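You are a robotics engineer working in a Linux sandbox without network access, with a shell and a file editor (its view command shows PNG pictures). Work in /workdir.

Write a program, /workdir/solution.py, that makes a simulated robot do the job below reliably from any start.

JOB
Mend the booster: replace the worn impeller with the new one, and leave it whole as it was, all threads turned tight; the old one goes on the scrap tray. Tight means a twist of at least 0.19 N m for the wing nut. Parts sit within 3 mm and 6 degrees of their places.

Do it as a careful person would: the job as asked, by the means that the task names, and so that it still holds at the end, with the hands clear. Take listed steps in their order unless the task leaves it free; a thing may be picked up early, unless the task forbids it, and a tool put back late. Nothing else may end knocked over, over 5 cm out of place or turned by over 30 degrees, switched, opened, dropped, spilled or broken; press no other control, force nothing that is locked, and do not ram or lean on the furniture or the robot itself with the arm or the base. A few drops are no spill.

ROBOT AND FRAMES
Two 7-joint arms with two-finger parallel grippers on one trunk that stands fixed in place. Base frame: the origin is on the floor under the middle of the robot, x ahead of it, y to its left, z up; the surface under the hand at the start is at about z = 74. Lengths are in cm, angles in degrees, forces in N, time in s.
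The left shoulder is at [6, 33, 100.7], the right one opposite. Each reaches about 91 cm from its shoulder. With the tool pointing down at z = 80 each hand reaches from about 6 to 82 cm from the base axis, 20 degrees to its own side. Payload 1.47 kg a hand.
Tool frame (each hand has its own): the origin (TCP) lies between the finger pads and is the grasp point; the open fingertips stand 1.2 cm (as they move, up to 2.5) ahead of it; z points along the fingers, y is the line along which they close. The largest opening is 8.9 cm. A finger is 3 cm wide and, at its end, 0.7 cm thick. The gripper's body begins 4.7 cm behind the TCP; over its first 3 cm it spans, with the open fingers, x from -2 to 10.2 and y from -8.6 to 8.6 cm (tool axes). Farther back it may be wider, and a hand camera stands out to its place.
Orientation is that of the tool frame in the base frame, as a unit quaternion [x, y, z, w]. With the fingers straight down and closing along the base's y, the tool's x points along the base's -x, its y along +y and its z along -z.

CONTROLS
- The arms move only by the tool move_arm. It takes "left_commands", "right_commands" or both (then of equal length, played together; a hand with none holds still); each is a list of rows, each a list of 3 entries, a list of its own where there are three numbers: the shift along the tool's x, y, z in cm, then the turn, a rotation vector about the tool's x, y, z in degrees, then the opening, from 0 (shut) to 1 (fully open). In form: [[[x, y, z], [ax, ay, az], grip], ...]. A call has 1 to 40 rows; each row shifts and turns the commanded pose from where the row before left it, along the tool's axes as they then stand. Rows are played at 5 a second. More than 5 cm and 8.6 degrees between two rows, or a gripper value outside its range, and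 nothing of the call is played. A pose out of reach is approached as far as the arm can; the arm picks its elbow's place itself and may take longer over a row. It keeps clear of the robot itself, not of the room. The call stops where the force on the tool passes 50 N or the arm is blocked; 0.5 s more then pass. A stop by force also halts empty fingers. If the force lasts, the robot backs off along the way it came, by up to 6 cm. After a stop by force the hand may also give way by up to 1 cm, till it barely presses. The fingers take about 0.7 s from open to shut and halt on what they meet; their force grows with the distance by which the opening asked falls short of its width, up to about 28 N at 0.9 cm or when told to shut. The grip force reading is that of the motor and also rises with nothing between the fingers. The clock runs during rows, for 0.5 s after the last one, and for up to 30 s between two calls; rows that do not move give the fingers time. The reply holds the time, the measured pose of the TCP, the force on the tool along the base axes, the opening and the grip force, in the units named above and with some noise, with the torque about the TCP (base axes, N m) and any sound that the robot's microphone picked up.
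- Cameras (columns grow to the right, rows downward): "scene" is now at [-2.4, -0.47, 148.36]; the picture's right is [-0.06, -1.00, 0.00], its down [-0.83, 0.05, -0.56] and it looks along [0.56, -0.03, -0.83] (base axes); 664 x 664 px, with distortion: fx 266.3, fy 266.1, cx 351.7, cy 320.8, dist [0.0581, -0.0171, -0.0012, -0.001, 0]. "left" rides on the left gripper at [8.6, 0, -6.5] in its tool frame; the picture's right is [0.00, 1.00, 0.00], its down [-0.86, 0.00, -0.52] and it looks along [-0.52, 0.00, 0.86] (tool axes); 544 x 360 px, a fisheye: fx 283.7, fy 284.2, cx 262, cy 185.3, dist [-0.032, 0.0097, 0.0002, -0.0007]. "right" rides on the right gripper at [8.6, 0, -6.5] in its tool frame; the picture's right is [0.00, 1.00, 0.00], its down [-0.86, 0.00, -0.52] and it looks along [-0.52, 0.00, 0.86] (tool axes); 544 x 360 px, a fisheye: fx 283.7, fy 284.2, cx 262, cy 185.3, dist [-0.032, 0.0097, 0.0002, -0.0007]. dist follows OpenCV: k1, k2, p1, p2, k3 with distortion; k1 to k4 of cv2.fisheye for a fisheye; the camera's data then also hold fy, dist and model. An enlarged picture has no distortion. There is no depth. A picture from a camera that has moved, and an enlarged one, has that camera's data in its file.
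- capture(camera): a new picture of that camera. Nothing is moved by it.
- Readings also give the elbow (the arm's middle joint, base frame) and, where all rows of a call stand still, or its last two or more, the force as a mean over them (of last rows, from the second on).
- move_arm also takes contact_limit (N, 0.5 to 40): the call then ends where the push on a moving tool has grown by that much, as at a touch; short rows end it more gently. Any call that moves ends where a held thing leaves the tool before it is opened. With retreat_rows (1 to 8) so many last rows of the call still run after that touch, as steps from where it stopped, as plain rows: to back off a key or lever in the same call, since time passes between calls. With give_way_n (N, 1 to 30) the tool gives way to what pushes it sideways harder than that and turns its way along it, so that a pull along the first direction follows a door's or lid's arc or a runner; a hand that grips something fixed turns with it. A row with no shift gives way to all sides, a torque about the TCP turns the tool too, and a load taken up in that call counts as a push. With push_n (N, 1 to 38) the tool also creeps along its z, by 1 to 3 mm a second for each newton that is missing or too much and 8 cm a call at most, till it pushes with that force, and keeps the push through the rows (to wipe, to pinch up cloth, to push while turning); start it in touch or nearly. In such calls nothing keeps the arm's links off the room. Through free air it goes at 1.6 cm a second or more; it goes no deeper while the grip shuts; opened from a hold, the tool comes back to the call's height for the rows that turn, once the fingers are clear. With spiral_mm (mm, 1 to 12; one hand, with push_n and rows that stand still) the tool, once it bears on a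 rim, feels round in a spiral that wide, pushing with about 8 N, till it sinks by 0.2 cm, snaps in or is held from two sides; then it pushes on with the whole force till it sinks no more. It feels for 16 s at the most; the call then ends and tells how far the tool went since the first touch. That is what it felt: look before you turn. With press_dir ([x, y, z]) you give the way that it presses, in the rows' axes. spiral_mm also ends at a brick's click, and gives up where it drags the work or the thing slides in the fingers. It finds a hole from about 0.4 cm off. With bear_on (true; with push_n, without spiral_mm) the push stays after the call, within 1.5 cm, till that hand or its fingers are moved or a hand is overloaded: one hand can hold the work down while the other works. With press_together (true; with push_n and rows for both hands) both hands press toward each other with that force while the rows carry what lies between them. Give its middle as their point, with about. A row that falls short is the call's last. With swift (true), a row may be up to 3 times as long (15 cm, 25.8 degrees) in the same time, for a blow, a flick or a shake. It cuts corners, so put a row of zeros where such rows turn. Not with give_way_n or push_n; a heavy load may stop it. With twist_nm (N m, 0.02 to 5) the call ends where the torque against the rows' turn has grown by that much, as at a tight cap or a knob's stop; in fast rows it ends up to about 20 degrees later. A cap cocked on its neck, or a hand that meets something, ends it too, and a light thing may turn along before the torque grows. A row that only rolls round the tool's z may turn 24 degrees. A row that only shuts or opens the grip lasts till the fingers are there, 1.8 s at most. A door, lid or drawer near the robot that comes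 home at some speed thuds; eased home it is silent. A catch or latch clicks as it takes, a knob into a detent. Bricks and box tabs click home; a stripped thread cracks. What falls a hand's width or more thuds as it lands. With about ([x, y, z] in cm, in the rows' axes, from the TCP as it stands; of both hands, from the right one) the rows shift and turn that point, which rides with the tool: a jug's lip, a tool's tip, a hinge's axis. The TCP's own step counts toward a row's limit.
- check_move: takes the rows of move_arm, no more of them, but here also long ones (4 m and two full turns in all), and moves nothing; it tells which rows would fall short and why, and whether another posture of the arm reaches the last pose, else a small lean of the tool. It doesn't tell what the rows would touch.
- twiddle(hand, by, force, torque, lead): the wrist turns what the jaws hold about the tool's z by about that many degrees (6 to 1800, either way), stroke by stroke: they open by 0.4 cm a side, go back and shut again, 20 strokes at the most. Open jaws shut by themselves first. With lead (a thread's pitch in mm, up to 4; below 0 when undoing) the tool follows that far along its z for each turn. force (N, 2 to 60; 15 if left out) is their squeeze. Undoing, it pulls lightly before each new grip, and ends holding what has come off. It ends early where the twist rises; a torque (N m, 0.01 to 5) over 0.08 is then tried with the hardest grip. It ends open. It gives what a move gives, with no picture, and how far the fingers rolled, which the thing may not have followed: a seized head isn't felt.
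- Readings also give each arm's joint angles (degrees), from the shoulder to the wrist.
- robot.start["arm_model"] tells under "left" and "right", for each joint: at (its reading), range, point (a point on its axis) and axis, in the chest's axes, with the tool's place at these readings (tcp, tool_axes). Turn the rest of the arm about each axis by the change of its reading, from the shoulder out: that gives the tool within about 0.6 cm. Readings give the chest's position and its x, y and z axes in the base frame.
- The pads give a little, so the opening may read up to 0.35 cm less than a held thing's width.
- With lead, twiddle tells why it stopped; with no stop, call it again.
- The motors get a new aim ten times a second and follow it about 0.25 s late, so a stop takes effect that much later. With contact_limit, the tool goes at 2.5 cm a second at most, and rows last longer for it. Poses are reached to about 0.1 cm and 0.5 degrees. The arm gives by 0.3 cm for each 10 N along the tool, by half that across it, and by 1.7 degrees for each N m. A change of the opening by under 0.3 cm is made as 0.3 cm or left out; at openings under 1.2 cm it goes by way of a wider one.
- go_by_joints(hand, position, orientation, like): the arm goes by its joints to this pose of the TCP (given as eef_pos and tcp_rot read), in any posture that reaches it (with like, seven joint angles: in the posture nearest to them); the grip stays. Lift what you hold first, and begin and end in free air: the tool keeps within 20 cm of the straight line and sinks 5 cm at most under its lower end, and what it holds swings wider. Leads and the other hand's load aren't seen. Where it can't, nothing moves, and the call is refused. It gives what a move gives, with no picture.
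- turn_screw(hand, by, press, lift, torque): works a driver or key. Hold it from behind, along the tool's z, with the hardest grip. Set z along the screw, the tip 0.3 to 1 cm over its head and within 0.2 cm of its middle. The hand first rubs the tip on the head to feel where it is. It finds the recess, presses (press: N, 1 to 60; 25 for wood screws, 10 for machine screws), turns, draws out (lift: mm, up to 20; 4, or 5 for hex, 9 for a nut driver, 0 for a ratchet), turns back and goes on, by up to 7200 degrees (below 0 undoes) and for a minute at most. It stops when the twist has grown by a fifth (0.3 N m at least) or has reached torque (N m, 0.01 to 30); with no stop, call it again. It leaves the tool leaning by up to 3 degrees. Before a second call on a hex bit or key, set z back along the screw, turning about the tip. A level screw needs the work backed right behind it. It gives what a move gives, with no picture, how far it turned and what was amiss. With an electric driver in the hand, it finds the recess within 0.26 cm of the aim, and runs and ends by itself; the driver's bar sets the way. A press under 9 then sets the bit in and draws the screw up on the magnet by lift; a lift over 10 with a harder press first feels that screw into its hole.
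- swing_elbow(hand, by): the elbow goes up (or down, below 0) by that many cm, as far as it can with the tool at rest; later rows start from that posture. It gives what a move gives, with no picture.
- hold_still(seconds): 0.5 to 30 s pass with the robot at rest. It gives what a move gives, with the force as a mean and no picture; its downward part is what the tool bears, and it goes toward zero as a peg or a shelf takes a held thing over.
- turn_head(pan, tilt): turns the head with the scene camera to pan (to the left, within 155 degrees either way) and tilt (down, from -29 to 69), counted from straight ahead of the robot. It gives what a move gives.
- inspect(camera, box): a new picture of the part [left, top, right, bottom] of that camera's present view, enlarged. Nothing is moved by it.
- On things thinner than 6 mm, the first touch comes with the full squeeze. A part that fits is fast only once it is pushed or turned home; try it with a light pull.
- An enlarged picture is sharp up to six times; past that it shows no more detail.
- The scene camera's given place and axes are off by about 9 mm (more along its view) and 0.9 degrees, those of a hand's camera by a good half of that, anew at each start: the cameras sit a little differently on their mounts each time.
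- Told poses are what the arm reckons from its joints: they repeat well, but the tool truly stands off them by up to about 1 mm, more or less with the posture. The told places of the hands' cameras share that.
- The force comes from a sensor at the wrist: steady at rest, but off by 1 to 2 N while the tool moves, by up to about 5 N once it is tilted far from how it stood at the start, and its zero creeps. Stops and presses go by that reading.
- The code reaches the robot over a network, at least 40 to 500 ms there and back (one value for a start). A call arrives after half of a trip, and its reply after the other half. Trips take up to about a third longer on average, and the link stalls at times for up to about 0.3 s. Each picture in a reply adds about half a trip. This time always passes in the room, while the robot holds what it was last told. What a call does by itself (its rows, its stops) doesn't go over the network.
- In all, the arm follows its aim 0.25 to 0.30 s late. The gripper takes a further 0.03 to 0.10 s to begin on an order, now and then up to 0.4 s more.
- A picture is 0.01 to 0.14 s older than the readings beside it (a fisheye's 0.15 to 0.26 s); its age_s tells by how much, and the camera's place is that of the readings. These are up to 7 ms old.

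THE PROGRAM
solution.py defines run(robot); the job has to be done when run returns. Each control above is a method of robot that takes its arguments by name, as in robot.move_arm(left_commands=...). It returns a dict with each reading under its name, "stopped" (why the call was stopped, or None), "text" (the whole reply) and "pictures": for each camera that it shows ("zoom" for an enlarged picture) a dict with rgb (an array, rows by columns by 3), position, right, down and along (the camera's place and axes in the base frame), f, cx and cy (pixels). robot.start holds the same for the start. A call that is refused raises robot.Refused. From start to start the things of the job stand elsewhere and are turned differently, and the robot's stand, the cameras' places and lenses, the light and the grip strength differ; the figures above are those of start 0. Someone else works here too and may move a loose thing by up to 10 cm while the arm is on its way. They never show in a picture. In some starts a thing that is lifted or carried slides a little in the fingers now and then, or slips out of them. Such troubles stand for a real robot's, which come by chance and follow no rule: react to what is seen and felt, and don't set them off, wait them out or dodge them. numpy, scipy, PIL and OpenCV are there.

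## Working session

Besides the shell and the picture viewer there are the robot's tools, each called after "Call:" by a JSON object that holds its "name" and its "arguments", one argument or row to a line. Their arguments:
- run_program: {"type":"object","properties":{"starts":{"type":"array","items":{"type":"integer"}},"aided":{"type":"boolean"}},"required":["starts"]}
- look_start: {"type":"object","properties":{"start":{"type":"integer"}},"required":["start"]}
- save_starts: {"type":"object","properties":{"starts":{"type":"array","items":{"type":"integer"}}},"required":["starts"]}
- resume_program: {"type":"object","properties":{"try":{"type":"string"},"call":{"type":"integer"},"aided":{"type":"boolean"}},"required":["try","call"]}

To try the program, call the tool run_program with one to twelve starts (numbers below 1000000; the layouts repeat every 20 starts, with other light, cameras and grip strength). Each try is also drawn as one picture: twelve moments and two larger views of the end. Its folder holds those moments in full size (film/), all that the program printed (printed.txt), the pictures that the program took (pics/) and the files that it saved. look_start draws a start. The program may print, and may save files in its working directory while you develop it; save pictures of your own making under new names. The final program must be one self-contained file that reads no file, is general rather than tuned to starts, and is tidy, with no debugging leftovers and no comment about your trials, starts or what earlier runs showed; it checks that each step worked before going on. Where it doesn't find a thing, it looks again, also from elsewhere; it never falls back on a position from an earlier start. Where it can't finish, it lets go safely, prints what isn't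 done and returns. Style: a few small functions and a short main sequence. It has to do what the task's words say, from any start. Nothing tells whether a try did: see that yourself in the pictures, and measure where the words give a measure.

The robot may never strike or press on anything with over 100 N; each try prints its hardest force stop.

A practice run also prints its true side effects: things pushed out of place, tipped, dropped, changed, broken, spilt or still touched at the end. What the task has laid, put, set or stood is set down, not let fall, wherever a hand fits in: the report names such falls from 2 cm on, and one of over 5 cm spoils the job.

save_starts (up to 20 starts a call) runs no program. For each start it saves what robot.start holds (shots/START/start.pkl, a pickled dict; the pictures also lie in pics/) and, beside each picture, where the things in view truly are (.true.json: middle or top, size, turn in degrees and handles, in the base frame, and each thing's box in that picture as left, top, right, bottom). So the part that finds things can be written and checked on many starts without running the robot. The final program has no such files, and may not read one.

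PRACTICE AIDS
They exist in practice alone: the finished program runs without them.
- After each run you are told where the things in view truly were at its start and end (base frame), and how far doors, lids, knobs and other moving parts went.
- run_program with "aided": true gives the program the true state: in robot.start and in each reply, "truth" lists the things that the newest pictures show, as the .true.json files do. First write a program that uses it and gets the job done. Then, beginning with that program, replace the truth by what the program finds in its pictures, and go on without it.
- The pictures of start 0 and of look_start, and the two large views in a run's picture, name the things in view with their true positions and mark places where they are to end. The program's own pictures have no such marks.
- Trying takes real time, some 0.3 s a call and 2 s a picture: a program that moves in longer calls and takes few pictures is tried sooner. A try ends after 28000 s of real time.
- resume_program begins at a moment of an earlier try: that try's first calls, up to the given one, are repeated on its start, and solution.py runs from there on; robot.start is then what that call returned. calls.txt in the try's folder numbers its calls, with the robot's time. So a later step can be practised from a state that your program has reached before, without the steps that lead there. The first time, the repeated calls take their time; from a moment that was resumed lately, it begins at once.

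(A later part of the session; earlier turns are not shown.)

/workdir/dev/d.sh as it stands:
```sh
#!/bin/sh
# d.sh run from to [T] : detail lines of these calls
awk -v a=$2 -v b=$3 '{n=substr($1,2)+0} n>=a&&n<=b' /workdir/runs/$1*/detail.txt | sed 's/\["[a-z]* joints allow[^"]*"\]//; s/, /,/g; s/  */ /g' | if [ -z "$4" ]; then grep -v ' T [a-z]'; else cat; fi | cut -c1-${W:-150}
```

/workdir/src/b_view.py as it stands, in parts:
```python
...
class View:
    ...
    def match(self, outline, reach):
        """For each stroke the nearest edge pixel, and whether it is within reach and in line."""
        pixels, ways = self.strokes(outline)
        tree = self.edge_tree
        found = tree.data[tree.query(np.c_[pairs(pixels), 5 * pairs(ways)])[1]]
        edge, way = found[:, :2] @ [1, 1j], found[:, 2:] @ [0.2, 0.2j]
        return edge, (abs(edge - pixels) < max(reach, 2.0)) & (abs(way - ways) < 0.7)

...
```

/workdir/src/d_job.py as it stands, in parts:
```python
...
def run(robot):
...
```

Call:
{"name": "run_program", "arguments": {
  "starts": [0,3,4,5,6,7,8,10,11,12,13,14],
  "aided": true
}}

```text
start 0: the program ran to its end; ended at 348 s after 187 calls; force stops 0; side effects: bp worn was dropped, not set down; picture: runs/017_start0/film.png
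truly, at the start (base frame, cm): booster pump middle [47.8, -20.0, 82.2], turned -106.0 degrees; new impeller middle [31.6, -32.9, 75.6], turned -86.0 degrees; casing cover middle [47.7, -19.9, 90.8], turned -106.0 degrees; wing nut middle [49.4, -13.6, 90.3], turned -106.0 degrees; wing nut middle [45.9, -26.3, 90.3], turned -106.0 degrees; scrap tray middle [38.9, 23.0, 75.1], turned -162.0 degrees; spares tray middle [31.6, -32.9, 74.7], turned -86.0 degrees
truly, at the end (base frame, cm): booster pump middle [47.8, -20.0, 82.2], turned -106.0 degrees; new impeller middle [31.6, -32.9, 75.6], turned -86.0 degrees; diffuser middle [32.2, -50.8, 75.1], turned -120.0 degrees; casing cover middle [49.7, -46.8, 76.3], turned -105.0 degrees; wing nut middle [49.8, 1.0, 75.0], turned -45.0 degrees; wing nut middle [38.1, -1.3, 75.0], turned -45.0 degrees; worn impeller middle [30.3, -9.0, 75.2], turned -104.0 degrees; scrap tray middle [38.9, 23.0, 75.1], turned -162.0 degrees; spares tray middle [31.6, -32.9, 74.7], turned -86.0 degrees; pump leaflet middle [71.5, -12.0, 87.3], turned -87.0 degrees
the worn impeller met something as it was set down
arm.held, [arm]))
    ~~~~~~~~^^^^^^^^^^^^^^^^^^^^^^^^^^^^^^^^^^^^^^^^^^^^^^^
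  File "solution.py", line 636, in set_down
    arm.travel(upright(z=3) @ goal @ inv(arm.hold))
    ~~~~~~~~~~^^^^^^^^^^^^^^^^^^^^^^^^^^^^^^^^^^^^^
  File "solution.py", line 402, in travel
    self.go(*([] if near else corners), goal)
    ~~~~~~~^^^^^^^^^^^^^^^^^^^^^^^^^^^^^^^^^^
  File "solution.py", line 390, in go
    free = self.play(sum(legs, []) + [frame()] * 2, **guards)
  File "solution.py", line 366, in play
    raise Setback(f"the {lost.name} slipped out")
<run_path>.Setback: the worn impeller slipped out

[182 342s] !! scrap the worn impeller met something as it was set down

start 3: the program ran to its end; ended at 715 s after 385 calls; force stops 0; side effects: none; picture: runs/017_start3/film.png
truly, at the start (base frame, cm): booster pump middle [39.1, -21.2, 82.2], turned -81.0 degrees; new impeller middle [42.6, -40.4, 75.6], turned -57.0 degrees; casing cover middle [38.9, -21.2, 90.8], turned -81.0 degrees; wing nut middle [37.9, -14.7, 90.3], turned -81.0 degrees; wing nut middle [40.0, -27.8, 90.3], turned -81.0 degrees; scrap tray middle [52.0, 17.2, 75.1], turned -176.0 degrees; spares tray middle [42.6, -40.4, 74.7], turned -57.0 degrees
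truly, at the end (base frame, cm): booster pump middle [39.0, -21.3, 82.2], turned -82.0 degrees; new impeller middle [38.8, -21.3, 88.0], turned -22.0 degrees; casing cover middle [38.9, -21.4, 90.8], turned -82.0 degrees; wing nut middle [37.9, -14.8, 90.3], turned -78.0 degrees; wing nut middle [39.8, -27.8, 90.3], turned -160.0 degrees; worn impeller middle [52.0, 17.0, 75.6], turned -45.0 degrees; scrap tray middle [52.0, 17.2, 75.1], turned -176.0 degrees; spares tray middle [42.6, -40.4, 74.7], turned -57.0 degrees
the jaws missed the cover
[242 438s] !! grasp the jaws missed the cover
[242 438s] !! put_on the jaws missed the cover

start 4: the program ran to its end; ended at 315 s after 162 calls; force stops 0; side effects: none; picture: runs/017_start4/film.png
truly, at the start (base frame, cm): booster pump middle [40.2, -19.3, 82.2], turned -100.0 degrees; new impeller middle [45.7, -41.3, 75.6], turned -65.0 degrees; casing cover middle [40.0, -19.2, 90.8], turned -100.0 degrees; wing nut middle [41.2, -12.7, 90.3], turned -100.0 degrees; wing nut middle [38.9, -25.7, 90.3], turned -100.0 degrees; scrap tray middle [40.7, 23.3, 75.1], turned 36.0 degrees; spares tray middle [45.7, -41.3, 74.7], turned -65.0 degrees; pump leaflet middle [73.6, -0.1, 87.3], turned -88.0 degrees
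truly, at the end (base frame, cm): booster pump middle [40.2, -19.3, 82.2], turned -100.0 degrees; new impeller middle [45.7, -41.3, 75.6], turned -65.0 degrees; casing cover middle [40.0, -19.2, 90.8], turned -100.0 degrees; wing nut middle [41.2, -12.7, 91.1], turned 29.0 degrees; wing nut middle [56.8, -6.6, 75.0], turned -60.0 degrees; scrap tray middle [40.7, 23.3, 75.1], turned 36.0 degrees; pump leaflet middle [73.6, -0.1, 87.3], turned -88.0 degrees
the left wing nut slipped out
the left wing nut is nowhere to be seen
[118 251s] !! take_off the left wing nut slipped out
[157 309s] !! grasp the left wing nut is nowhere to be seen
[157 309s] !! take_off the left wing nut is nowhere to be seen

start 5: the program ran to its end; ended at 679 s after 386 calls; force stops 0; side effects: none; picture: runs/017_start5/film.png
truly, at the start (base frame, cm): booster pump middle [50.0, -27.1, 82.2], turned -92.0 degrees; new impeller middle [38.5, -52.3, 75.6], turned -68.0 degrees; casing cover middle [49.8, -27.1, 90.8], turned -92.0 degrees; wing nut middle [50.0, -20.5, 90.3], turned -92.0 degrees; wing nut middle [49.6, -33.7, 90.3], turned -92.0 degrees; scrap tray middle [51.0, 14.0, 75.1], turned -139.0 degrees; spares tray middle [38.5, -52.3, 74.7], turned -68.0 degrees; pump leaflet middle [78.9, -26.8, 87.3], turned -97.0 degrees
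truly, at the end (base frame, cm): booster pump middle [50.1, -27.1, 82.2], turned -92.0 degrees; new impeller middle [49.8, -27.1, 88.0], turned -32.0 degrees; casing cover middle [49.9, -27.1, 90.8], turned -92.0 degrees; wing nut middle [50.1, -20.5, 90.3], turned -87.0 degrees; wing nut middle [49.6, -33.7, 90.3], turned -88.0 degrees; worn impeller middle [50.9, 13.8, 75.6], turned -45.0 degrees; scrap tray middle [51.0, 14.0, 75.1], turned -139.0 degrees; pump leaflet middle [78.9, -26.8, 87.3], turned -97.0 degrees

start 6: the program ran to its end; ended at 532 s after 269 calls; force stops 0; side effects: bp cover is still touched; picture: runs/017_start6/film.png
truly, at the start (base frame, cm): booster pump middle [45.7, -28.1, 82.2], turned -84.0 degrees; new impeller middle [41.9, -49.9, 75.6], turned -83.0 degrees; casing cover middle [45.5, -28.2, 90.8], turned -84.0 degrees; wing nut middle [44.8, -21.6, 90.3], turned -84.0 degrees; wing nut middle [46.2, -34.7, 90.3], turned -84.0 degrees; scrap tray middle [45.9, 21.4, 75.1], turned -178.0 degrees; spares tray middle [41.9, -49.9, 74.7], turned -83.0 degrees
truly, at the end (base frame, cm): booster pump middle [45.6, -28.1, 82.2], turned -84.0 degrees; new impeller middle [45.5, -28.2, 88.0], turned -24.0 degrees; diffuser middle [45.5, -28.1, 89.0], turned -87.0 degrees; casing cover middle [59.5, -64.2, 76.3], turned -120.0 degrees; wing nut middle [38.0, -8.5, 75.0], turned -60.0 degrees; wing nut middle [50.5, -7.8, 75.0], turned -60.0 degrees; worn impeller middle [45.8, 21.2, 75.6], turned -30.0 degrees; scrap tray middle [45.9, 21.4, 75.1], turned -178.0 degrees; spares tray middle [41.9, -50.0, 74.7], turned -83.0 degrees
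the cover does not go home
ove exception, another exception occurred:

Traceback (most recent call last):
  File "solution.py", line 845, in run
    try: _main(_Proxy(robot))
         ~~~~~^^^^^^^^^^^^^^^
  File "solution.py", line 769, in run
    recover(bench)
    ~~~~~~~^^^^^^^
  File "solution.py", line 751, in recover
    set_down(bench, arm, free_spot(bench, arm.held, [arm]))
    ~~~~~~~~^^^^^^^^^^^^^^^^^^^^^^^^^^^^^^^^^^^^^^^^^^^^^^^
  File "solution.py", line 638, in set_down
    raise Setback(f"the {arm.held.name} met something as it was set down")
<run_path>.Setback: the cover met something as it was set down

[261 519s] !! put_on the cover does not go home

start 7: the program ran to its end; ended at 843 s after 409 calls; force stops 0; side effects: none; picture: runs/017_start7/film.png
truly, at the start (base frame, cm): booster pump middle [44.0, -22.1, 82.2], turned -89.0 degrees; new impeller middle [50.1, -42.5, 75.6], turned -61.0 degrees; casing cover middle [43.8, -22.1, 90.8], turned -89.0 degrees; wing nut middle [43.7, -15.5, 90.3], turned -89.0 degrees; wing nut middle [43.9, -28.7, 90.3], turned -89.0 degrees; scrap tray middle [44.9, 29.7, 75.1], turned -10.0 degrees
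truly, at the end (base frame, cm): booster pump middle [44.0, -22.1, 82.2], turned -89.0 degrees; new impeller middle [43.8, -22.0, 88.0], turned -29.0 degrees; casing cover middle [43.7, -22.1, 90.8], turned -90.0 degrees; wing nut middle [43.7, -15.5, 90.3], turned -85.0 degrees; wing nut middle [43.8, -28.7, 90.3], turned -85.0 degrees; worn impeller middle [44.5, 29.8, 75.6], turned 30.0 degrees; scrap tray middle [44.9, 29.7, 75.1], turned -10.0 degrees; spares tray middle [50.1, -42.5, 74.7], turned -61.0 degrees; pump leaflet middle [79.8, -6.4, 87.3], turned -97.0 degrees

start 8: the program ran to its end; ended at 812 s after 385 calls; force stops 0; side effects: none; picture: runs/017_start8/film.png
truly, at the start (base frame, cm): booster pump middle [47.9, -24.3, 82.2], turned -74.0 degrees; new impeller middle [51.1, -45.9, 75.6], turned -87.0 degrees; casing cover middle [47.7, -24.3, 90.8], turned -74.0 degrees; wing nut middle [45.8, -18.0, 90.3], turned -74.0 degrees; wing nut middle [49.5, -30.7, 90.3], turned -74.0 degrees; scrap tray middle [48.3, 20.4, 75.1], turned 15.0 degrees; pump leaflet middle [79.7, -4.2, 87.3], turned -104.0 degrees; spares tray middle [51.1, -45.9, 74.7], turned -87.0 degrees
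truly, at the end (base frame, cm): booster pump middle [47.8, -24.3, 82.2], turned -74.0 degrees; new impeller middle [47.6, -24.3, 88.0], turned -74.0 degrees; casing cover middle [47.6, -24.4, 90.8], turned -74.0 degrees; wing nut middle [45.8, -18.0, 90.3], turned -69.0 degrees; wing nut middle [49.4, -30.7, 90.3], turned -72.0 degrees; worn impeller middle [48.3, 20.4, 75.6], turned -45.0 degrees; scrap tray middle [48.3, 20.4, 75.1], turned 15.0 degrees; spares tray middle [51.1, -45.9, 74.7], turned -87.0 degrees; pump leaflet middle [79.7, -4.2, 87.3], turned -104.0 degrees

start 10: the program ran to its end; ended at 728 s after 411 calls; force stops 0; side effects: none; picture: runs/017_start10/film.png
truly, at the start (base frame, cm): booster pump middle [43.8, -10.5, 82.2], turned -87.0 degrees; new impeller middle [32.2, -28.5, 75.6], turned -70.0 degrees; casing cover middle [43.6, -10.5, 90.8], turned -87.0 degrees; wing nut middle [43.3, -3.9, 90.3], turned -87.0 degrees; wing nut middle [43.9, -17.1, 90.3], turned -87.0 degrees; scrap tray middle [43.5, 33.2, 75.1], turned -58.0 degrees; spares tray middle [32.2, -28.5, 74.7], turned -70.0 degrees; pump leaflet middle [73.8, -9.4, 87.3], turned -82.0 degrees
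truly, at the end (base frame, cm): booster pump middle [43.8, -10.5, 82.2], turned -88.0 degrees; new impeller middle [43.6, -10.6, 88.0], turned -27.0 degrees; casing cover middle [43.6, -10.6, 90.8], turned -88.0 degrees; wing nut middle [43.3, -4.0, 90.3], turned -84.0 degrees; wing nut middle [43.9, -17.1, 90.3], turned -84.0 degrees; worn impeller middle [43.3, 33.3, 75.6], turned -30.0 degrees; scrap tray middle [43.5, 33.2, 75.1], turned -58.0 degrees; pump leaflet middle [73.8, -9.4, 87.3], turned -82.0 degrees; spares tray middle [32.2, -28.5, 74.7], turned -70.0 degrees

start 11: the program ran to its end; ended at 758 s after 404 calls; force stops 0; side effects: none; picture: runs/017_start11/film.png
truly, at the start (base frame, cm): booster pump middle [55.9, -21.1, 82.2], turned -93.0 degrees; new impeller middle [36.6, -27.8, 75.6], turned -70.0 degrees; casing cover middle [55.7, -21.1, 90.8], turned -93.0 degrees; wing nut middle [56.0, -14.5, 90.3], turned -93.0 degrees; wing nut middle [55.4, -27.7, 90.3], turned -93.0 degrees; scrap tray middle [52.1, 23.4, 75.1], turned 113.0 degrees; spares tray middle [36.6, -27.8, 74.7], turned -70.0 degrees
truly, at the end (base frame, cm): booster pump middle [55.9, -21.2, 82.2], turned -92.0 degrees; new impeller middle [55.7, -21.1, 88.0], turned -93.0 degrees; casing cover middle [55.7, -21.1, 90.8], turned -92.0 degrees; wing nut middle [55.9, -14.6, 90.3], turned -84.0 degrees; wing nut middle [55.4, -27.8, 90.3], turned -87.0 degrees; worn impeller middle [51.9, 23.3, 75.6], turned 15.0 degrees; scrap tray middle [52.1, 23.4, 75.1], turned 113.0 degrees; pump leaflet middle [75.9, -4.6, 87.3], turned -92.0 degrees; spares tray middle [36.5, -27.7, 74.7], turned -70.0 degrees

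start 12: the program ran to its end; ended at 389 s after 222 calls; force stops 0; side effects: bp worn was dropped, not set down; picture: runs/017_start12/film.png
truly, at the start (base frame, cm): booster pump middle [60.1, -24.2, 82.2], turned -72.0 degrees; new impeller middle [55.2, -43.5, 75.6], turned -93.0 degrees; casing cover middle [59.9, -24.3, 90.8], turned -72.0 degrees; wing nut middle [57.8, -18.0, 90.3], turned -72.0 degrees; wing nut middle [62.0, -30.6, 90.3], turned -72.0 degrees; scrap tray middle [63.2, 23.3, 75.1], turned 153.0 degrees
truly, at the end (base frame, cm): booster pump middle [60.1, -24.3, 82.2], turned -71.0 degrees; new impeller middle [55.2, -43.5, 75.6], turned -93.0 degrees; diffuser middle [64.6, -58.5, 75.1], turned -120.0 degrees; casing cover middle [49.0, 8.5, 76.3], turned -45.0 degrees; wing nut middle [62.8, -3.5, 75.0], turned -60.0 degrees; wing nut middle [49.2, -6.3, 75.0], turned -60.0 degrees; worn impeller middle [42.8, -12.0, 75.2], turned -58.0 degrees; scrap tray middle [63.2, 23.3, 75.1], turned 153.0 degrees
the worn impeller slipped out
the worn impeller is nowhere to be seen
[178 326s] !! scrap the worn impeller slipped out
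[217 384s] !! grasp the worn impeller is nowhere to be seen
[217 384s] !! scrap the worn impeller is nowhere to be seen

start 13: the program ran to its end; ended at 481 s after 280 calls; force stops 0; side effects: bp cover is still touched; picture: runs/017_start13/film.png
truly, at the start (base frame, cm): booster pump middle [39.8, -38.7, 82.2], turned -82.0 degrees; new impeller middle [36.9, -56.1, 75.6], turned -93.0 degrees; diffuser middle [39.6, -38.7, 89.0], turned -82.0 degrees; casing cover middle [39.6, -38.7, 90.8], turned -82.0 degrees; wing nut middle [38.6, -32.2, 90.3], turned -82.0 degrees; wing nut middle [40.6, -45.2, 90.3], turned -82.0 degrees; scrap tray middle [42.2, 2.0, 75.1], turned -115.0 degrees; spares tray middle [36.9, -56.1, 74.7], turned -93.0 degrees
truly, at the end (base frame, cm): booster pump middle [39.8, -38.7, 82.2], turned -82.0 degrees; new impeller middle [39.6, -38.7, 88.0], turned -22.0 degrees; casing cover middle [33.5, 22.2, 76.3], turned -25.0 degrees; wing nut middle [52.6, -22.2, 75.0], turned -75.0 degrees; wing nut middle [35.1, -18.3, 75.0], turned -60.0 degrees; worn impeller middle [42.3, 1.8, 75.6], turned -45.0 degrees; scrap tray middle [42.2, 2.0, 75.1], turned -115.0 degrees
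the cover does not go home
ove exception, another exception occurred:

Traceback (most recent call last):
  File "solution.py", line 845, in run
    try: _main(_Proxy(robot))
         ~~~~~^^^^^^^^^^^^^^^
  File "solution.py", line 769, in run
    recover(bench)
    ~~~~~~~^^^^^^^
  File "solution.py", line 751, in recover
    set_down(bench, arm, free_spot(bench, arm.held, [arm]))
    ~~~~~~~~^^^^^^^^^^^^^^^^^^^^^^^^^^^^^^^^^^^^^^^^^^^^^^^
  File "solution.py", line 638, in set_down
    raise Setback(f"the {arm.held.name} met something as it was set down")
<run_path>.Setback: the cover met something as it was set down

[272 469s] !! put_on the cover does not go home

start 14: the program ran to its end; ended at 327 s after 162 calls; force stops 0; side effects: none; picture: runs/017_start14/film.png
truly, at the start (base frame, cm): booster pump middle [45.2, -23.5, 82.2], turned -85.0 degrees; new impeller middle [47.5, -42.4, 75.6], turned -85.0 degrees; casing cover middle [45.0, -23.5, 90.8], turned -85.0 degrees; wing nut middle [44.5, -16.9, 90.3], turned -85.0 degrees; wing nut middle [45.6, -30.1, 90.3], turned -85.0 degrees; scrap tray middle [43.6, 18.8, 75.1], turned -26.0 degrees; spares tray middle [47.5, -42.4, 74.7], turned -85.0 degrees
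truly, at the end (base frame, cm): booster pump middle [45.2, -23.5, 82.2], turned -85.0 degrees; new impeller middle [47.5, -42.4, 75.6], turned -85.0 degrees; casing cover middle [45.0, -23.5, 90.8], turned -85.0 degrees; wing nut middle [44.4, -17.0, 91.1], turned 24.0 degrees; wing nut middle [46.3, -2.5, 75.0], turned -60.0 degrees; scrap tray middle [43.6, 18.8, 75.1], turned -26.0 degrees
the left wing nut slipped out
the left wing nut is nowhere to be seen
[118 259s] !! take_off the left wing nut slipped out
[157 321s] !! grasp the left wing nut is nowhere to be seen
[157 321s] !! take_off the left wing nut is nowhere to be seen
```

```bash
cd /workdir
echo S0; W=250 dev/d.sh 017_start0 172 188 T | grep -v "T \(scrap\|spares\|pump\|wing\|booster\|new\|diff\|casing\)"; echo S12;  W=250 dev/d.sh 017_start12 174 186 T | grep -v "T \(scrap\|spares\|pump\|wing\|booster\|new\|diff\|casing\)"
```

```text
S0
[172 328s] r 1 [47.71,-19.86,90.66] [0.1,0.5] h44.8 F [-0.7,-1.2,-11.5] T [0.07,-0.03,-0.01] w 2.01 28.3 J7 -27.4 
[172 328s] T worn impeller [47.6,-20.0,88.2] -106.0 0 87.0
[173 329s] r 1 [47.76,-19.84,91.56] [0.0,0.4] h44.9 F [-7.3,-2.0,-0.2] T [0.03,0.16,-0.02] w 2.01 28.1 J7 -27.6 
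[173 329s] T worn impeller [47.7,-19.9,89.1] -106.0 0 87.9
[174 330s] r 1 [47.74,-19.83,92.12] [-0.4,0.0] h44.8 F [-3.1,-2.6,-2.9] T [0.08,0.04,-0.01] w 2.01 27.8 J7 -27.5 
[174 330s] T worn impeller [47.7,-19.9,89.7] -106.0 0 88.4
[175 331s] r 1 [47.65,-19.88,92.62] [-0.3,-0.0] h44.8 F [0.0,-0.4,-1.9] T [0.07,0.01,-0.01] w 2.01 27.7 J7 -27.7 
[175 331s] T worn impeller [47.6,-20.0,90.2] -106.0 0 89.0
[176 332s] r 1 [47.55,-19.91,93.36] [-0.2,0.1] h44.8 F [-0.3,-0.7,-2.0] T [0.11,-0.04,0.0] w 2.01 28.0 J7 -27.8 
[176 332s] T worn impeller [47.5,-20.0,90.9] -106.0 0 89.7
[177 335s] r 14 [37.37,20.78,105.93] [-0.1,-0.2] h59.7 F [0.0,-0.5,-2.4] T [0.09,0.0,-0.01] w 2.01 27.4 J7 7.7 
[177 335s] T worn impeller [37.3,20.7,103.0] -90.0 0 101.8
[179 338s] r 9 [38.84,23.01,80.95] [-0.2,0.3] h60.2 F [0.1,-0.5,-2.4] T [0.09,0.02,0.0] w 2.01 28.3 J7 11.0 
[179 338s] T worn impeller [38.8,22.9,78.0] -90.0 0 76.8
[179 338s] lower wall 735
[180 338s] refine IMPELLER pic 27 0.38 [39.07,23.19,77.6] [-0.1,-6.5] h-0.4 d [0.28,0.21,0.23] [-0.0,-6.3,-0.3]
[181 340s] r 6 [38.86,23.0,78.65] [-0.2,0.4] h60.1 F [-0.3,-0.3,-1.9] T [0.05,-0.05,0.0] w 2.01 27.6 J7 11.3 
[181 340s] T worn impeller [38.8,22.9,75.8] -90.0 0 74.5
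[182 342s] r 9 {'contact_limit': 2.5} [38.9,23.03,78.52] [-0.1,0.3] h60.1 F [0.3,0.1,-0.8] T [0.08,0.04,-0.02] w 2.01 27.9 J7 11.3 ['stopped in row 4 (right hand): the force on the tool changed by as much as was asked; the commanded pose now l']
[182 342s] T worn impeller [38.8,22.9,75.6] -90.0 0 74.4
[182 342s] -> 0.54
[182 342s] !! scrap the worn impeller met something as it was set down
[183 342s] l 2 [29.92,45.02,114.04] [0.2,0.1] h-33.5 F [0.3,-0.4,-0.1] T [0.07,0.03,0.01] w 8.87 0.0 J7 -50.2 
[184 344s] l 3 [29.92,45.02,114.04] [0.2,0.1] h-33.5 F [0.3,-0.5,0.0] T [0.07,0.04,0.01] w 8.87 0.0 J7 -50.2 
[185 346s] r 7 [38.86,23.02,100.03] [-0.2,0.4] h60.1 F [0.0,-0.3,-1.7] T [0.06,0.0,0.0] w 2.01 28.3 J7 7.1 
[185 346s] T worn impeller [38.8,22.9,97.1] -90.0 0 95.9
[185 346s] free_spot worn impeller wall 749
[186 346s] -> [30.5,-7.75,74.0] [0.0,0.0] h0.0
[187 348s] r 15 [30.61,-7.85,96.22] [-0.0,0.5] h45.3 F [0.0,-0.6,-0.8] T [0.12,0.0,0.0] w 0.0 22.9 J7 -7.3 ['heard: thud','stopped in row 10 (right hand): the held thing left the tool; the commanded pose is now the measured one']
[187 348s] T worn impeller [30.3,-9.0,75.2] -104.0 0 74.0
[187 348s] Traceback (most recent call last):
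S12
[174 321s] r 1 [59.95,-24.36,91.12] [0.0,0.1] h18.5 F [0.8,-0.8,-13.8] T [0.01,0.05,-0.02] w 2.01 28.1 J7 -14.5 
[174 321s] T worn impeller [59.9,-24.3,88.8] -71.0 0 87.6
[175 322s] r 1 [60.16,-24.25,92.45] [0.0,-0.5] h18.6 F [0.7,-0.1,2.7] T [0.01,0.02,-0.01] w 2.01 27.8 J7 -14.4 
[175 322s] T worn impeller [60.1,-24.2,90.2] -71.0 0 89.0
[176 323s] r 1 [59.93,-24.31,92.86] [0.1,-0.0] h18.6 F [0.5,-0.3,-1.4] T [0.03,0.06,-0.01] w 2.01 28.3 J7 -14.2 
[176 323s] T worn impeller [59.9,-24.3,90.6] -71.0 0 89.4
[176 323s] free_spot worn impeller wall 706
[177 323s] -> [43.0,-12.0,74.0] [0.0,0.0] h0.0
[178 326s] r 14 [42.96,-11.94,95.95] [-0.1,0.0] h30.1 F [-0.1,-0.3,0.6] T [0.03,-0.01,0.0] w 0.0 22.8 J7 0.7 ['heard: thud','stopped in row 9 (right hand): the held thing left the tool; the commanded pose is now the measured one']
[178 326s] T worn impeller [42.8,-12.0,75.2] -58.0 0 74.0
[178 326s] !! scrap the worn impeller slipped out
[179 326s] l 2 [29.97,45.04,113.98] [0.0,0.0] h-33.5 F [-0.2,-0.4,-0.3] T [0.09,-0.04,-0.02] w 8.89 0.1 J7 -51.7 
[180 328s] l 3 [29.96,45.04,113.98] [0.0,0.0] h-33.5 F [-0.2,-0.3,-0.3] T [0.07,-0.04,-0.02] w 8.89 0.1 J7 -51.7 
[181 329s] r 2 [42.98,-11.94,95.94] [-0.0,0.0] h30.0 F [0.0,0.1,0.0] T [-0.02,-0.01,-0.01] w 0.99 0.0 J7 0.7 
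[182 330s] r 5 [42.95,-11.93,105.98] [-0.0,0.0] h30.0 F [0.2,-0.4,0.0] T [0.05,0.03,0.0] w 0.99 0.1 J7 0.8 
[182 330s] scrap worn impeller wall 716
[183 333s] r 8 [50.13,10.96,105.99] [-0.1,-0.1] h44.8 F [0.0,0.0,0.4] T [-0.02,0.01,-0.01] w 0.99 0.0 J7 0.4 
[184 333s] grasp worn impeller wall 718
[185 335s] r 8 [42.91,-12.03,105.99] [0.2,-0.2] h29.7 F [0.1,0.3,0.0] T [-0.05,0.02,0.0] w 8.89 0.1 J7 0.4 
[186 335s] find IMPELLER pic 28 0.33 [40.91,-6.07,92.52] [-0.2,0.1] h34.3 d [1.19,6.15,0.02] [-0.0,0.0,4.2]
```

```bash
cd /workdir && echo S4; W=250 dev/d.sh 017_start4 113 126 T | grep -v "T \(scrap\|spares\|pump\|booster\|new\|diff\|casing\)"; echo S14;  W=250 dev/d.sh 017_start14 115 126 T | grep -v "T \(scrap\|spares\|pump\|booster\|new\|diff\|casing\)"
```

```text
S4
[113 246s] r 1 [41.16,-12.75,94.3] [-0.2,0.0] h120.1 F [0.3,0.5,-0.1] T [-0.09,0.05,0.0] w 0.4 25.9 J7 -86.3 
[113 246s] T wing nut [41.2,-12.8,91.3] 30.0 0 90.3
[114 247s] r 1 [41.18,-12.76,94.5] [-0.2,0.0] h120.1 F [0.1,0.6,0.1] T [-0.09,0.02,0.0] w 0.4 25.8 J7 -86.3 
[114 247s] T wing nut [41.2,-12.8,91.5] 30.0 0 90.5
[115 248s] r 1 [41.16,-12.73,94.87] [-0.3,-0.0] h120.1 F [0.0,0.8,-0.2] T [-0.12,0.0,0.0] w 0.4 25.6 J7 -86.2 
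[115 248s] T wing nut [41.2,-12.8,91.8] 30.0 0 90.8
[116 249s] r 1 [41.19,-12.74,95.26] [-0.2,0.0] h120.1 F [0.3,0.3,-0.2] T [-0.04,0.06,0.0] w 0.4 25.9 J7 -86.2 
[116 249s] T wing nut [41.2,-12.8,92.2] 30.0 0 91.2
[116 249s] free_spot left wing nut wall 601
[117 249s] -> [38.5,1.75,74.0] [0.0,0.0] h0.0
[118 251s] r 19 [40.74,-10.52,100.07] [0.1,0.3] h109.1 F [-0.2,0.8,-0.4] T [-0.12,-0.01,0.0] w 0.0 22.3 J7 -72.7 ['stopped in row 4 (right hand): the held thing left the tool; the commanded pose is now the measured one']
[118 251s] T wing nut [41.2,-12.7,91.1] 29.0 0 90.0
[118 251s] !! take_off the left wing nut slipped out
[119 252s] l 2 [29.92,44.99,114.08] [-0.1,-0.1] h-33.5 F [0.0,0.4,0.1] T [-0.06,-0.01,0.0] w 8.89 0.0 J7 -48.4 
[120 253s] l 3 [29.92,44.99,114.08] [-0.1,-0.1] h-33.5 F [0.0,0.3,0.3] T [-0.05,0.0,0.0] w 8.89 0.0 J7 -48.4 
[121 254s] r 2 [40.76,-10.56,100.06] [0.1,0.2] h109.2 F [0.1,0.4,0.1] T [-0.06,0.02,0.0] w 0.99 0.0 J7 -72.9 
[122 256s] r 4 [40.68,-10.54,105.98] [0.1,0.2] h109.2 F [0.0,0.4,0.4] T [-0.08,0.0,-0.01] w 0.99 0.0 J7 -72.8 
[122 256s] take_off left wing nut wall 610
[122 256s] grasp left wing nut wall 610
[123 259s] r 12 [40.75,-10.51,106.01] [-0.2,0.2] h32.9 F [0.7,0.0,0.1] T [-0.01,0.11,0.01] w 8.89 0.1 J7 1.6 
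[124 259s] find NUT pic 13 0.50 [43.34,-10.81,96.0] [0.3,-0.1] h-146.1 d [1.06,2.36,-0.0] [-0.0,0.0,-75.3]
[126 262s] r 7 [31.72,-29.18,106.01] [0.2,-0.0] h8.1 F [0.2,0.6,0.1] T [-0.1,0.03,0.0] w 8.89 0.1 J7 11.9 
S14
[115 256s] r 1 [44.43,-16.97,94.92] [-0.2,0.0] h112.7 F [0.0,-0.1,-0.4] T [0.01,0.0,0.0] w 0.41 25.4 J7 -94.0 
[115 256s] T wing nut [44.4,-17.0,91.9] 23.0 0 90.9
[116 257s] r 1 [44.4,-16.96,95.32] [-0.2,0.0] h112.7 F [0.0,0.0,-0.1] T [0.0,0.0,0.0] w 0.41 25.4 J7 -94.1 
[116 257s] T wing nut [44.4,-17.0,92.3] 23.0 0 91.3
[116 257s] free_spot left wing nut wall 606
[117 257s] -> [56.75,-6.0,74.0] [0.0,0.0] h0.0
[118 259s] r 19 [46.61,-15.09,100.06] [0.3,-0.3] h98.4 F [0.1,0.1,0.1] T [0.01,0.01,0.01] w 0.0 20.9 J7 -77.9 ['stopped in row 4 (right hand): the held thing left the tool; the commanded pose is now the measured one']
[118 259s] T wing nut [44.4,-17.0,91.1] 24.0 0 90.0
[118 259s] !! take_off the left wing nut slipped out
[119 260s] l 2 [30.0,45.03,114.07] [0.0,-0.1] h-33.6 F [-0.2,0.4,0.3] T [-0.06,-0.02,0.0] w 8.87 0.1 J7 -49.5 
[120 262s] l 3 [29.99,45.03,114.07] [0.0,-0.1] h-33.6 F [0.1,0.3,0.1] T [-0.05,0.02,0.01] w 8.87 0.0 J7 -49.5 
[121 263s] r 2 [46.61,-15.08,100.06] [0.3,-0.3] h98.5 F [-0.2,0.2,0.5] T [-0.04,-0.02,-0.01] w 0.99 0.0 J7 -78.0 
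[122 264s] r 4 [46.61,-15.05,105.98] [0.3,-0.3] h98.5 F [0.0,0.3,0.2] T [-0.04,-0.01,-0.01] w 0.99 0.0 J7 -78.3 
[122 264s] take_off left wing nut wall 616
[122 264s] grasp left wing nut wall 616
[123 267s] r 11 [46.65,-15.04,105.99] [0.1,-0.0] h23.7 F [0.0,-0.1,-0.1] T [0.02,-0.01,0.0] w 8.87 0.1 J7 -3.8 
[124 267s] find NUT pic 13 0.45 [48.39,-19.68,96.06] [0.0,0.5] h-38.8 d [4.8,1.1,0.04] [0.0,-0.0,42.9]
[126 271s] r 7 [32.49,-28.72,106.05] [-0.2,0.0] h8.9 F [-0.2,0.0,0.1] T [0.02,-0.02,0.0] w 8.87 0.1 J7 -12.8 
```

```bash
cd /workdir && echo S6; W=200 dev/d.sh 017_start6 247 270 T | grep -v "T \(scrap\|spares\|pump\|wing\|booster\|new\|diff\)"; echo S13;  W=200 dev/d.sh 017_start13 257 281 T | grep -v "T \(scrap\|spares\|pump\|wing\|booster\|new\|diff\)"; echo S3;  W=200 dev/d.sh 017_start3 237 250 T | grep -v "T \(scrap\|spares\|pump\|wing\|booster\|new\|diff\)"
```

```text
S6
[247 490s] find COVER pic 44 0.90 [59.76,-63.3,74.0] [0.1,-0.1] h-29.9 d [0.06,-0.1,0.0] [-0.0,0.0,0.2]
[248 495s] r 7 [59.72,-63.29,85.18] [0.1,0.1] h-30.1 F [-0.2,0.4,0.4] T [-0.07,-0.05,0.01] w 4.12 0.0 J7 7.9 
[249 495s] find COVER pic 45 0.94 [59.77,-63.24,73.99] [-0.0,-0.0] h-30.3 d [-0.03,0.06,-0.01] [-0.0,-0.0,-0.3]
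[250 500s] r 14 {'contact_limit': 6} [59.81,-63.13,79.15] [0.1,0.1] h-30.1 F [-0.7,0.3,0.3] T [-0.06,-0.09,0.02] w 4.12 0.1 J7 8.8 
[251 502s] r 1 [59.78,-63.18,79.19] [0.1,0.1] h-30.1 F [-1.2,-1.0,0.5] T [0.02,-0.07,0.03] w 3.2 28.3 J7 8.9 
[251 502s] T casing cover [59.8,-63.2,76.3] -120.0 0 74.0
[252 506s] r 16 [42.27,-28.4,100.72] [-0.1,0.2] h5.7 F [-0.3,0.5,-4.0] T [-0.07,-0.07,0.01] w 3.2 27.7 J7 -11.4 
[252 506s] T casing cover [42.3,-28.4,97.1] -85.0 1 94.7
[253 506s] find PUMP pic 46 0.90 [45.42,-28.15,73.92] [-0.0,-0.0] h6.0 d [-0.02,0.01,-0.01] [-0.0,-0.0,0.3]
[253 506s] lower wall 1042
[254 506s] refine COVER pic 47 0.33 [42.27,-28.38,95.35] [-0.0,-0.7] h5.1 d [-0.01,0.1,-0.17] [0.2,-0.8,-0.5]
[255 510s] r 10 [45.48,-28.1,96.23] [0.2,0.1] h6.2 F [-0.4,0.3,-4.2] T [-0.09,-0.06,0.01] w 3.2 28.2 J7 -8.6 
[255 510s] T casing cover [45.5,-28.1,92.6] -85.0 1 90.2
[256 514s] r 22 {'contact_limit': 2.5} [45.48,-28.08,94.51] [0.2,0.1] h6.2 F [-0.5,0.5,-4.0] T [-0.08,-0.08,0.01] w 3.2 28.0 J7 -8.1 ['stopped in row 15 (right hand): the force on the tool changed by 
[256 514s] T casing cover [45.5,-28.1,90.9] -85.0 1 88.5
[257 515s] r 1 [45.46,-28.08,94.45] [0.1,-0.0] h6.2 F [-0.9,0.6,-1.5] T [-0.23,-0.23,0.05] w 3.2 28.1 J7 -8.0 
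[257 515s] T casing cover [45.5,-28.1,90.8] -85.0 0 88.5
[258 516s] r 1 [45.46,-28.06,94.41] [-0.0,0.0] h6.2 F [-1.7,0.9,2.5] T [-0.28,-0.11,0.02] w 3.2 27.9 J7 -7.7 
[259 517s] r 1 [45.46,-28.06,94.41] [-0.0,0.0] h6.2 F [-3.1,0.7,7.0] T [-0.25,-0.04,0.02] w 3.2 28.0 J7 -7.8 
[260 518s] r 1 [45.45,-28.06,94.41] [0.1,-0.1] h6.2 F [-3.3,0.5,10.6] T [-0.24,-0.07,0.02] w 3.2 27.9 J7 -7.9 
[261 519s] r 2 [45.42,-28.07,94.41] [0.1,-0.1] h6.2 F [-0.4,0.6,-1.1] T [-0.01,-0.13,0.02] w 3.2 28.2 J7 -7.9 
[261 519s] T casing cover [45.4,-28.1,90.8] -85.0 0 88.5
[261 519s] -> 0.72
[261 519s] !! put_on the cover does not go home
[262 521s] l 2 [30.07,44.98,114.03] [0.2,0.1] h-33.6 F [-0.3,-0.5,-0.3] T [0.08,-0.02,0.0] w 8.88 0.0 J7 -50.5 
[262 521s] T casing cover [45.4,-28.1,90.8] -84.0 0 88.5
[263 522s] l 3 [30.07,44.98,114.03] [0.2,0.1] h-33.6 F [-0.3,-0.6,-0.2] T [0.1,-0.03,0.0] w 8.88 0.0 J7 -50.5 
[263 522s] T casing cover [45.4,-28.1,90.9] -84.0 0 88.5
[264 524s] r 4 [45.36,-28.02,99.97] [0.1,-0.1] h6.2 F [-0.4,0.2,-4.1] T [-0.02,-0.05,0.01] w 3.2 27.6 J7 -8.6 
[264 524s] T casing cover [45.4,-28.0,96.4] -84.0 1 94.0
[264 524s] free_spot cover wall 1094
[265 524s] -> [59.5,-64.25,74.0] [0.0,0.0] h0.0
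[266 528s] r 16 [59.4,-64.21,82.23] [0.3,0.1] h-29.8 F [-0.2,0.3,-4.0] T [-0.05,-0.02,0.0] w 3.2 28.6 J7 7.3 
[266 528s] T casing cover [59.4,-64.2,78.7] -120.0 0 76.3
[266 528s] lower wall 1100
[267 528s] refine COVER pic 49 0.44 [59.43,-64.16,77.15] [0.3,6.7] h-30.0 d [-0.03,0.09,0.12] [0.0,6.7,-0.1]
[268 531s] r 6 [59.47,-64.2,79.9] [0.3,0.1] h-29.8 F [-0.4,0.7,-4.2] T [-0.11,-0.04,0.01] w 3.2 28.0 J7 7.6 
[268 531s] T casing cover [59.5,-64.2,76.3] -120.0 0 74.0
[269 532s] r 9 {'contact_limit': 2.5} [59.51,-64.22,79.87] [0.3,-0.1] h-29.8 F [-0.2,0.4,-2.6] T [-0.16,0.01,0.01] w 3.2 27.9 J7 7.6 ['stopped in row 3 (right hand): the force on the tool changed by a
[269 532s] -> 0.67
[269 532s] Traceback (most recent call last):
S13
[257 456s] r 26 {'contact_limit': 2.5} [39.64,-38.75,96.92] [-0.2,-0.2] h8.0 F [-0.5,-0.4,-3.0] T [0.02,-0.08,-0.01] w 3.21 27.9 J7 -22.7 ['stopped in row 3 (right hand): the force on the tool changed
[257 456s] T casing cover [39.5,-38.7,92.7] -78.0 3 90.1
[258 457s] r 1 [39.51,-38.78,96.86] [0.2,-0.4] h8.0 F [-0.7,-0.6,-0.6] T [0.32,-0.03,0.02] w 3.21 27.8 J7 -23.0 
[258 457s] T casing cover [39.4,-38.7,92.6] -78.0 3 90.0
[259 458s] r 1 [39.49,-38.8,96.8] [0.2,-0.0] h7.9 F [0.1,-2.8,0.9] T [0.3,0.0,-0.06] w 3.21 28.1 J7 -22.9 
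[259 458s] T casing cover [39.4,-38.7,92.6] -78.0 2 90.0
[260 459s] r 1 [39.47,-38.83,96.68] [0.2,-0.0] h7.8 F [-0.7,-2.5,3.2] T [0.31,0.03,-0.08] w 3.21 27.6 J7 -22.8 
[260 459s] T casing cover [39.4,-38.7,92.5] -78.0 3 89.7
[261 460s] r 1 [39.48,-38.9,96.53] [-0.1,-0.2] h8.1 F [-0.9,-3.0,3.8] T [0.31,0.0,-0.12] w 3.21 27.6 J7 -23.0 
[261 460s] T casing cover [39.4,-38.8,92.4] -78.0 4 89.5
[262 460s] r 1 [39.51,-38.97,96.37] [-0.2,-0.1] h8.0 F [-0.2,-3.9,4.7] T [0.3,0.0,-0.01] w 3.21 27.9 J7 -22.8 
[262 460s] T casing cover [39.4,-38.8,92.2] -78.0 5 89.2
[263 461s] r 1 [39.51,-38.99,96.33] [-0.4,-0.1] h8.0 F [-0.6,-5.0,6.4] T [0.31,0.08,-0.04] w 3.21 28.1 J7 -22.7 
[263 461s] T casing cover [39.4,-38.8,92.2] -78.0 5 89.1
[264 462s] r 1 [39.57,-39.11,96.09] [-0.4,-0.1] h8.0 F [-0.5,-4.2,5.4] T [0.27,0.05,0.01] w 3.24 27.6 J7 -22.9 
[264 462s] T casing cover [39.4,-38.9,92.0] -79.0 7 88.7
[265 463s] r 1 [39.59,-39.15,96.01] [-0.2,-0.2] h8.0 F [0.1,-5.1,6.7] T [0.29,0.03,-0.04] w 3.24 28.1 J7 -22.9 
[265 463s] T casing cover [39.4,-38.9,92.0] -79.0 7 88.5
[266 464s] r 1 [39.61,-39.24,95.87] [-0.2,-0.2] h8.0 F [-1.0,-2.9,7.3] T [0.25,0.05,-0.07] w 3.24 28.2 J7 -23.0 
[266 464s] T casing cover [39.4,-39.0,91.9] -79.0 8 88.3
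[267 465s] r 1 [39.59,-39.25,95.87] [-0.3,-0.4] h8.0 F [-1.0,-2.2,10.4] T [0.24,0.04,-0.09] w 3.24 27.5 J7 -23.0 
[267 465s] T casing cover [39.4,-39.0,91.9] -79.0 8 88.4
[268 466s] r 1 [39.6,-39.25,95.87] [-0.3,-0.3] h8.0 F [-4.6,-0.9,15.0] T [0.23,0.15,-0.09] w 3.24 27.7 J7 -23.0 
[269 466s] r 1 [39.6,-39.24,95.87] [-0.5,-0.4] h7.9 F [-4.2,-1.4,17.6] T [0.16,0.15,-0.09] w 3.24 27.9 J7 -22.9 
[270 467s] r 1 [39.54,-39.24,95.86] [-0.6,-0.5] h7.9 F [-2.9,-0.4,18.6] T [0.21,0.04,-0.16] w 3.24 27.1 J7 -22.9 
[271 468s] r 1 [39.56,-39.23,95.76] [-0.7,-0.6] h8.0 F [-3.7,-2.2,20.6] T [0.19,0.06,-0.07] w 3.27 28.0 J7 -22.9 
[272 469s] r 3 [39.41,-39.27,95.75] [-0.5,-0.3] h7.8 F [0.7,-2.9,-1.9] T [0.08,-0.07,-0.03] w 3.27 28.0 J7 -22.8 
[272 469s] T casing cover [39.3,-39.0,91.8] -78.0 8 88.5
[272 469s] -> 2.02
[272 469s] !! put_on the cover does not go home
[273 470s] l 2 [30.0,44.94,114.07] [-0.1,0.2] h-33.5 F [0.0,-0.7,-0.2] T [0.11,0.01,0.0] w 8.88 0.1 J7 -49.3 
[274 471s] l 3 [30.0,44.94,114.07] [-0.1,0.2] h-33.5 F [-0.2,-0.8,-0.3] T [0.12,-0.01,0.0] w 8.88 0.1 J7 -49.3 
[275 472s] r 3 [39.42,-39.27,99.97] [-0.6,-0.3] h7.8 F [-0.5,-0.5,-4.3] T [0.06,-0.07,-0.01] w 3.21 27.9 J7 -22.8 
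[275 472s] T casing cover [39.4,-39.1,95.9] -77.0 4 93.0
[275 472s] free_spot cover wall 1011
[276 472s] -> [33.5,22.25,74.0] [0.0,0.0] h0.0
[277 478s] r 21 [33.23,22.2,82.24] [0.3,-0.0] h60.1 F [-0.3,-0.6,-4.5] T [0.07,-0.05,0.0] w 3.21 28.0 J7 24.4 
[277 478s] T casing cover [33.0,22.2,78.2] -25.0 4 75.3
[277 478s] lower wall 1019
[278 478s] T casing cover [33.0,22.3,78.2] -25.0 4 75.3
[278 478s] refine COVER pic 49 0.29 [33.08,22.35,76.7] [0.2,-5.7] h63.0 d [0.05,0.13,-0.31] [0.0,-5.6,2.8]
[279 480s] r 6 [33.6,22.3,80.35] [-0.6,0.1] h59.6 F [-0.4,0.1,2.5] T [0.05,-0.18,-0.05] w 3.16 27.9 J7 25.4 
[279 480s] T casing cover [33.5,22.2,76.3] -25.0 0 74.0
[280 481s] r 12 {'contact_limit': 2.5} [33.6,22.26,80.35] [-0.4,0.4] h59.7 F [-0.9,-1.2,-1.4] T [0.03,-0.24,-0.05] w 3.16 27.5 J7 25.1 ['stopped in row 3 (right hand): the force on the tool changed by
[280 481s] -> 1.12
[280 481s] Traceback (most recent call last):
S3
[237 427s] r 11 [59.35,-54.99,105.88] [0.2,-0.1] h-22.1 F [0.3,0.0,1.1] T [-0.01,0.03,0.01] w 8.89 0.0 J7 -10.0 
[238 427s] find COVER pic 44 0.94 [59.27,-54.99,73.98] [-0.1,-0.2] h-29.6 d [-0.05,-0.05,0.0] [-0.0,0.0,0.2]
[239 431s] r 7 [59.28,-54.96,85.2] [0.1,-0.1] h-29.5 F [0.5,0.2,1.3] T [-0.04,0.07,0.01] w 4.09 0.0 J7 -8.5 
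[240 431s] find COVER pic 45 0.95 [59.32,-54.99,74.03] [-0.0,-0.0] h-30.0 d [0.05,0.02,0.05] [-0.0,-0.0,-0.3]
[241 436s] r 14 {'contact_limit': 6} [59.31,-54.96,79.36] [0.1,0.0] h-30.0 F [0.4,0.0,1.6] T [-0.01,0.06,0.01] w 4.09 0.0 J7 -10.3 
[241 436s] T casing cover [62.8,-46.4,76.3] -119.0 0 74.0
[242 438s] r 1 [59.31,-54.96,79.36] [0.1,0.0] h-30.0 F [0.4,0.2,1.5] T [-0.04,0.05,0.01] w 0.0 18.9 J7 -10.3 
[242 438s] !! grasp the jaws missed the cover
[242 438s] !! put_on the jaws missed the cover
[243 439s] l 2 [29.97,44.99,113.94] [0.2,0.1] h-33.4 F [0.0,0.2,-0.5] T [-0.02,-0.01,0.0] w 8.89 0.0 J7 -49.1 
[244 440s] l 3 [29.97,44.99,113.94] [0.2,0.1] h-33.4 F [0.0,0.1,-0.5] T [-0.02,-0.01,0.0] w 8.89 0.1 J7 -49.1 
[245 441s] r 2 [59.31,-54.96,79.36] [0.1,0.0] h-30.0 F [0.3,0.3,1.5] T [-0.05,0.05,0.01] w 1.01 0.0 J7 -10.3 
[246 444s] r 8 [59.25,-54.95,106.02] [0.1,-0.1] h-30.0 F [0.6,0.2,1.6] T [-0.04,0.09,0.01] w 1.01 0.1 J7 -2.5 
[246 444s] put_on cover wall 909
[247 446s] r 11 [38.79,-21.26,105.99] [-0.1,0.1] h19.9 F [0.3,0.4,1.3] T [-0.08,0.04,0.01] w 8.86 0.0 J7 7.1 
[248 446s] find PUMP pic 46 0.93 [38.82,-21.26,73.94] [-0.0,-0.0] h8.1 d [0.0,-0.0,-0.01] [-0.0,-0.0,-0.0]
[248 446s] grasp cover wall 914
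[249 451s] r 11 [59.3,-55.06,105.97] [-0.0,0.2] h-22.7 F [0.4,0.5,1.4] T [-0.08,0.06,0.01] w 8.86 0.1 J7 -10.5 
[250 451s] find COVER pic 47 0.94 [62.86,-46.39,74.03] [0.0,0.0] h-29.2 d [-1.22,9.22,-0.01] [0.0,0.0,0.7]
```

```bash
cd /workdir && cat > dev/slides.py <<'E'
"""slides.py run... : changes of the held part's true place in the jaws"""
import sys, re, glob, numpy as np
for d in sorted(sum([glob.glob(f'/workdir/runs/{a}*') for a in sys.argv[1:]], [])):
    tool=None; last=None
    for l in open(d+'/detail.txt'):
        m=re.match(r'\[(\d+) (\d+)s\]\s+([lr]) (\d+) (?:\{.*?\})? ?\[(.*?)\] \[(.*?)\] h(\S+) .* w (\S+) (\S+)',l)
        if m:
            if tool and tool['side']!=m[3] and float(m[9])<15: continue
            tool=dict(n=int(m[1]),t=m[2],side=m[3],rows=m[4],p=np.array(eval(m[5])),h=float(m[7]),w=float(m[8]),f=float(m[9]))
            if tool['f']<15: last=None
            if 'left the tool' in l or 'heard' in l: print(d[-11:],tool['n'],l[l.rindex('['):].strip()[:90])
            continue
        m=re.match(r'\[(\d+) \d+s\]\s+T (.*?) \[(.*?)\] (\S+) (\S+) (\S+)',l)
        if m and tool and tool['f']>15 and tool['w']>.2:
            name={0:'wing',2:'impeller',3:'cover',4:'diffuser'}[round(tool['w'])] if round(tool['w']) in (0,2,3,4) else 'zz'
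            c=np.array(eval(m[3]))-tool['p']
            if name in m[2] and np.hypot(*c[:2])<2:
                a=np.radians(tool['h']); v=np.array([c[0]*np.cos(a)+c[1]*np.sin(a),-c[0]*np.sin(a)+c[1]*np.cos(a),c[2],(float(m[4])-tool['h']),float(m[5])])
                if last is not None:
                    dv=v-last[0]; dv[3]=(dv[3]+180)%360-180
                    if abs(dv[:3]).max()>.19 or abs(dv[3:]).max()>2.5: print(d[-11:],tool['n'],tool['t'],m[2],'rows',tool['rows'],'z',last[1],'->',tool['p'][2],'d',dv.round(2).tolist())
                last=(v,tool['p'][2])
E
python3 dev/slides.py 015 016 017
```

```text
/015_start2 108 193 wing nut rows 8 z 100.01 -> 99.94 d [0.03, 0.2, -0.03, 0.7, 2.0]
016_start12 173 319 diffuser rows 17 z 93.57 -> 80.37 d [0.04, -0.07, -0.0, 3.0, 0.0]
/016_start5 88 178 wing nut rows 8 z 93.31 -> 93.38 d [0.23, -0.12, 0.03, -0.2, 0.0]
/016_start5 106 217 wing nut rows 8 z 93.68 -> 93.75 d [0.2, -0.07, 0.03, -0.2, 0.0]
/016_start5 111 225 wing nut rows 8 z 93.77 -> 93.81 d [0.2, -0.12, -0.04, 0.5, 0.0]
/016_start9 58 144 wing nut rows 8 z 93.87 -> 93.84 d [-0.11, -0.2, 0.03, 0.0, 0.0]
/017_start0 177 335 worn impeller rows 14 z 93.36 -> 105.93 d [-0.01, 0.05, -0.47, 1.1, 0.0]
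/017_start0 187 ['heard: thud', 'stopped in row 10 (right hand): the held thing left the tool; the command
017_start12 178 ['heard: thud', 'stopped in row 9 (right hand): the held thing left the tool; the commande
017_start13 135 275 casing cover rows 21 z 96.43 -> 82.21 d [-0.05, 0.02, -0.38, 1.2, 0.0]
017_start13 275 472 casing cover rows 3 z 95.75 -> 99.97 d [0.08, -0.11, -0.12, 1.0, -4.0]
017_start13 279 480 casing cover rows 6 z 82.24 -> 80.35 d [-0.11, -0.21, -0.01, 0.5, -4.0]
017_start14 118 ['stopped in row 4 (right hand): the held thing left the tool; the commanded pose is now t
/017_start4 118 ['stopped in row 4 (right hand): the held thing left the tool; the commanded pose is now t
/017_start5 89 185 wing nut rows 8 z 93.64 -> 93.69 d [0.28, -0.01, 0.05, -0.4, 0.0]
/017_start5 95 198 wing nut rows 8 z 93.7 -> 93.75 d [0.21, -0.01, 0.05, -0.4, 0.0]
/017_start5 348 604 wing nut rows 8 z 93.95 -> 93.87 d [-0.21, 0.07, -0.02, 0.0, 0.0]
/017_start6 176 373 worn impeller rows 15 z 93.2 -> 105.95 d [0.01, -0.0, -0.25, 0.2, 2.0]
/017_start6 252 506 casing cover rows 16 z 79.19 -> 100.72 d [0.0, 0.0, -0.73, -0.8, 1.0]
/017_start8 104 254 wing nut rows 8 z 93.94 -> 94.02 d [-0.06, 0.21, 0.02, -0.2, 0.0]
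```

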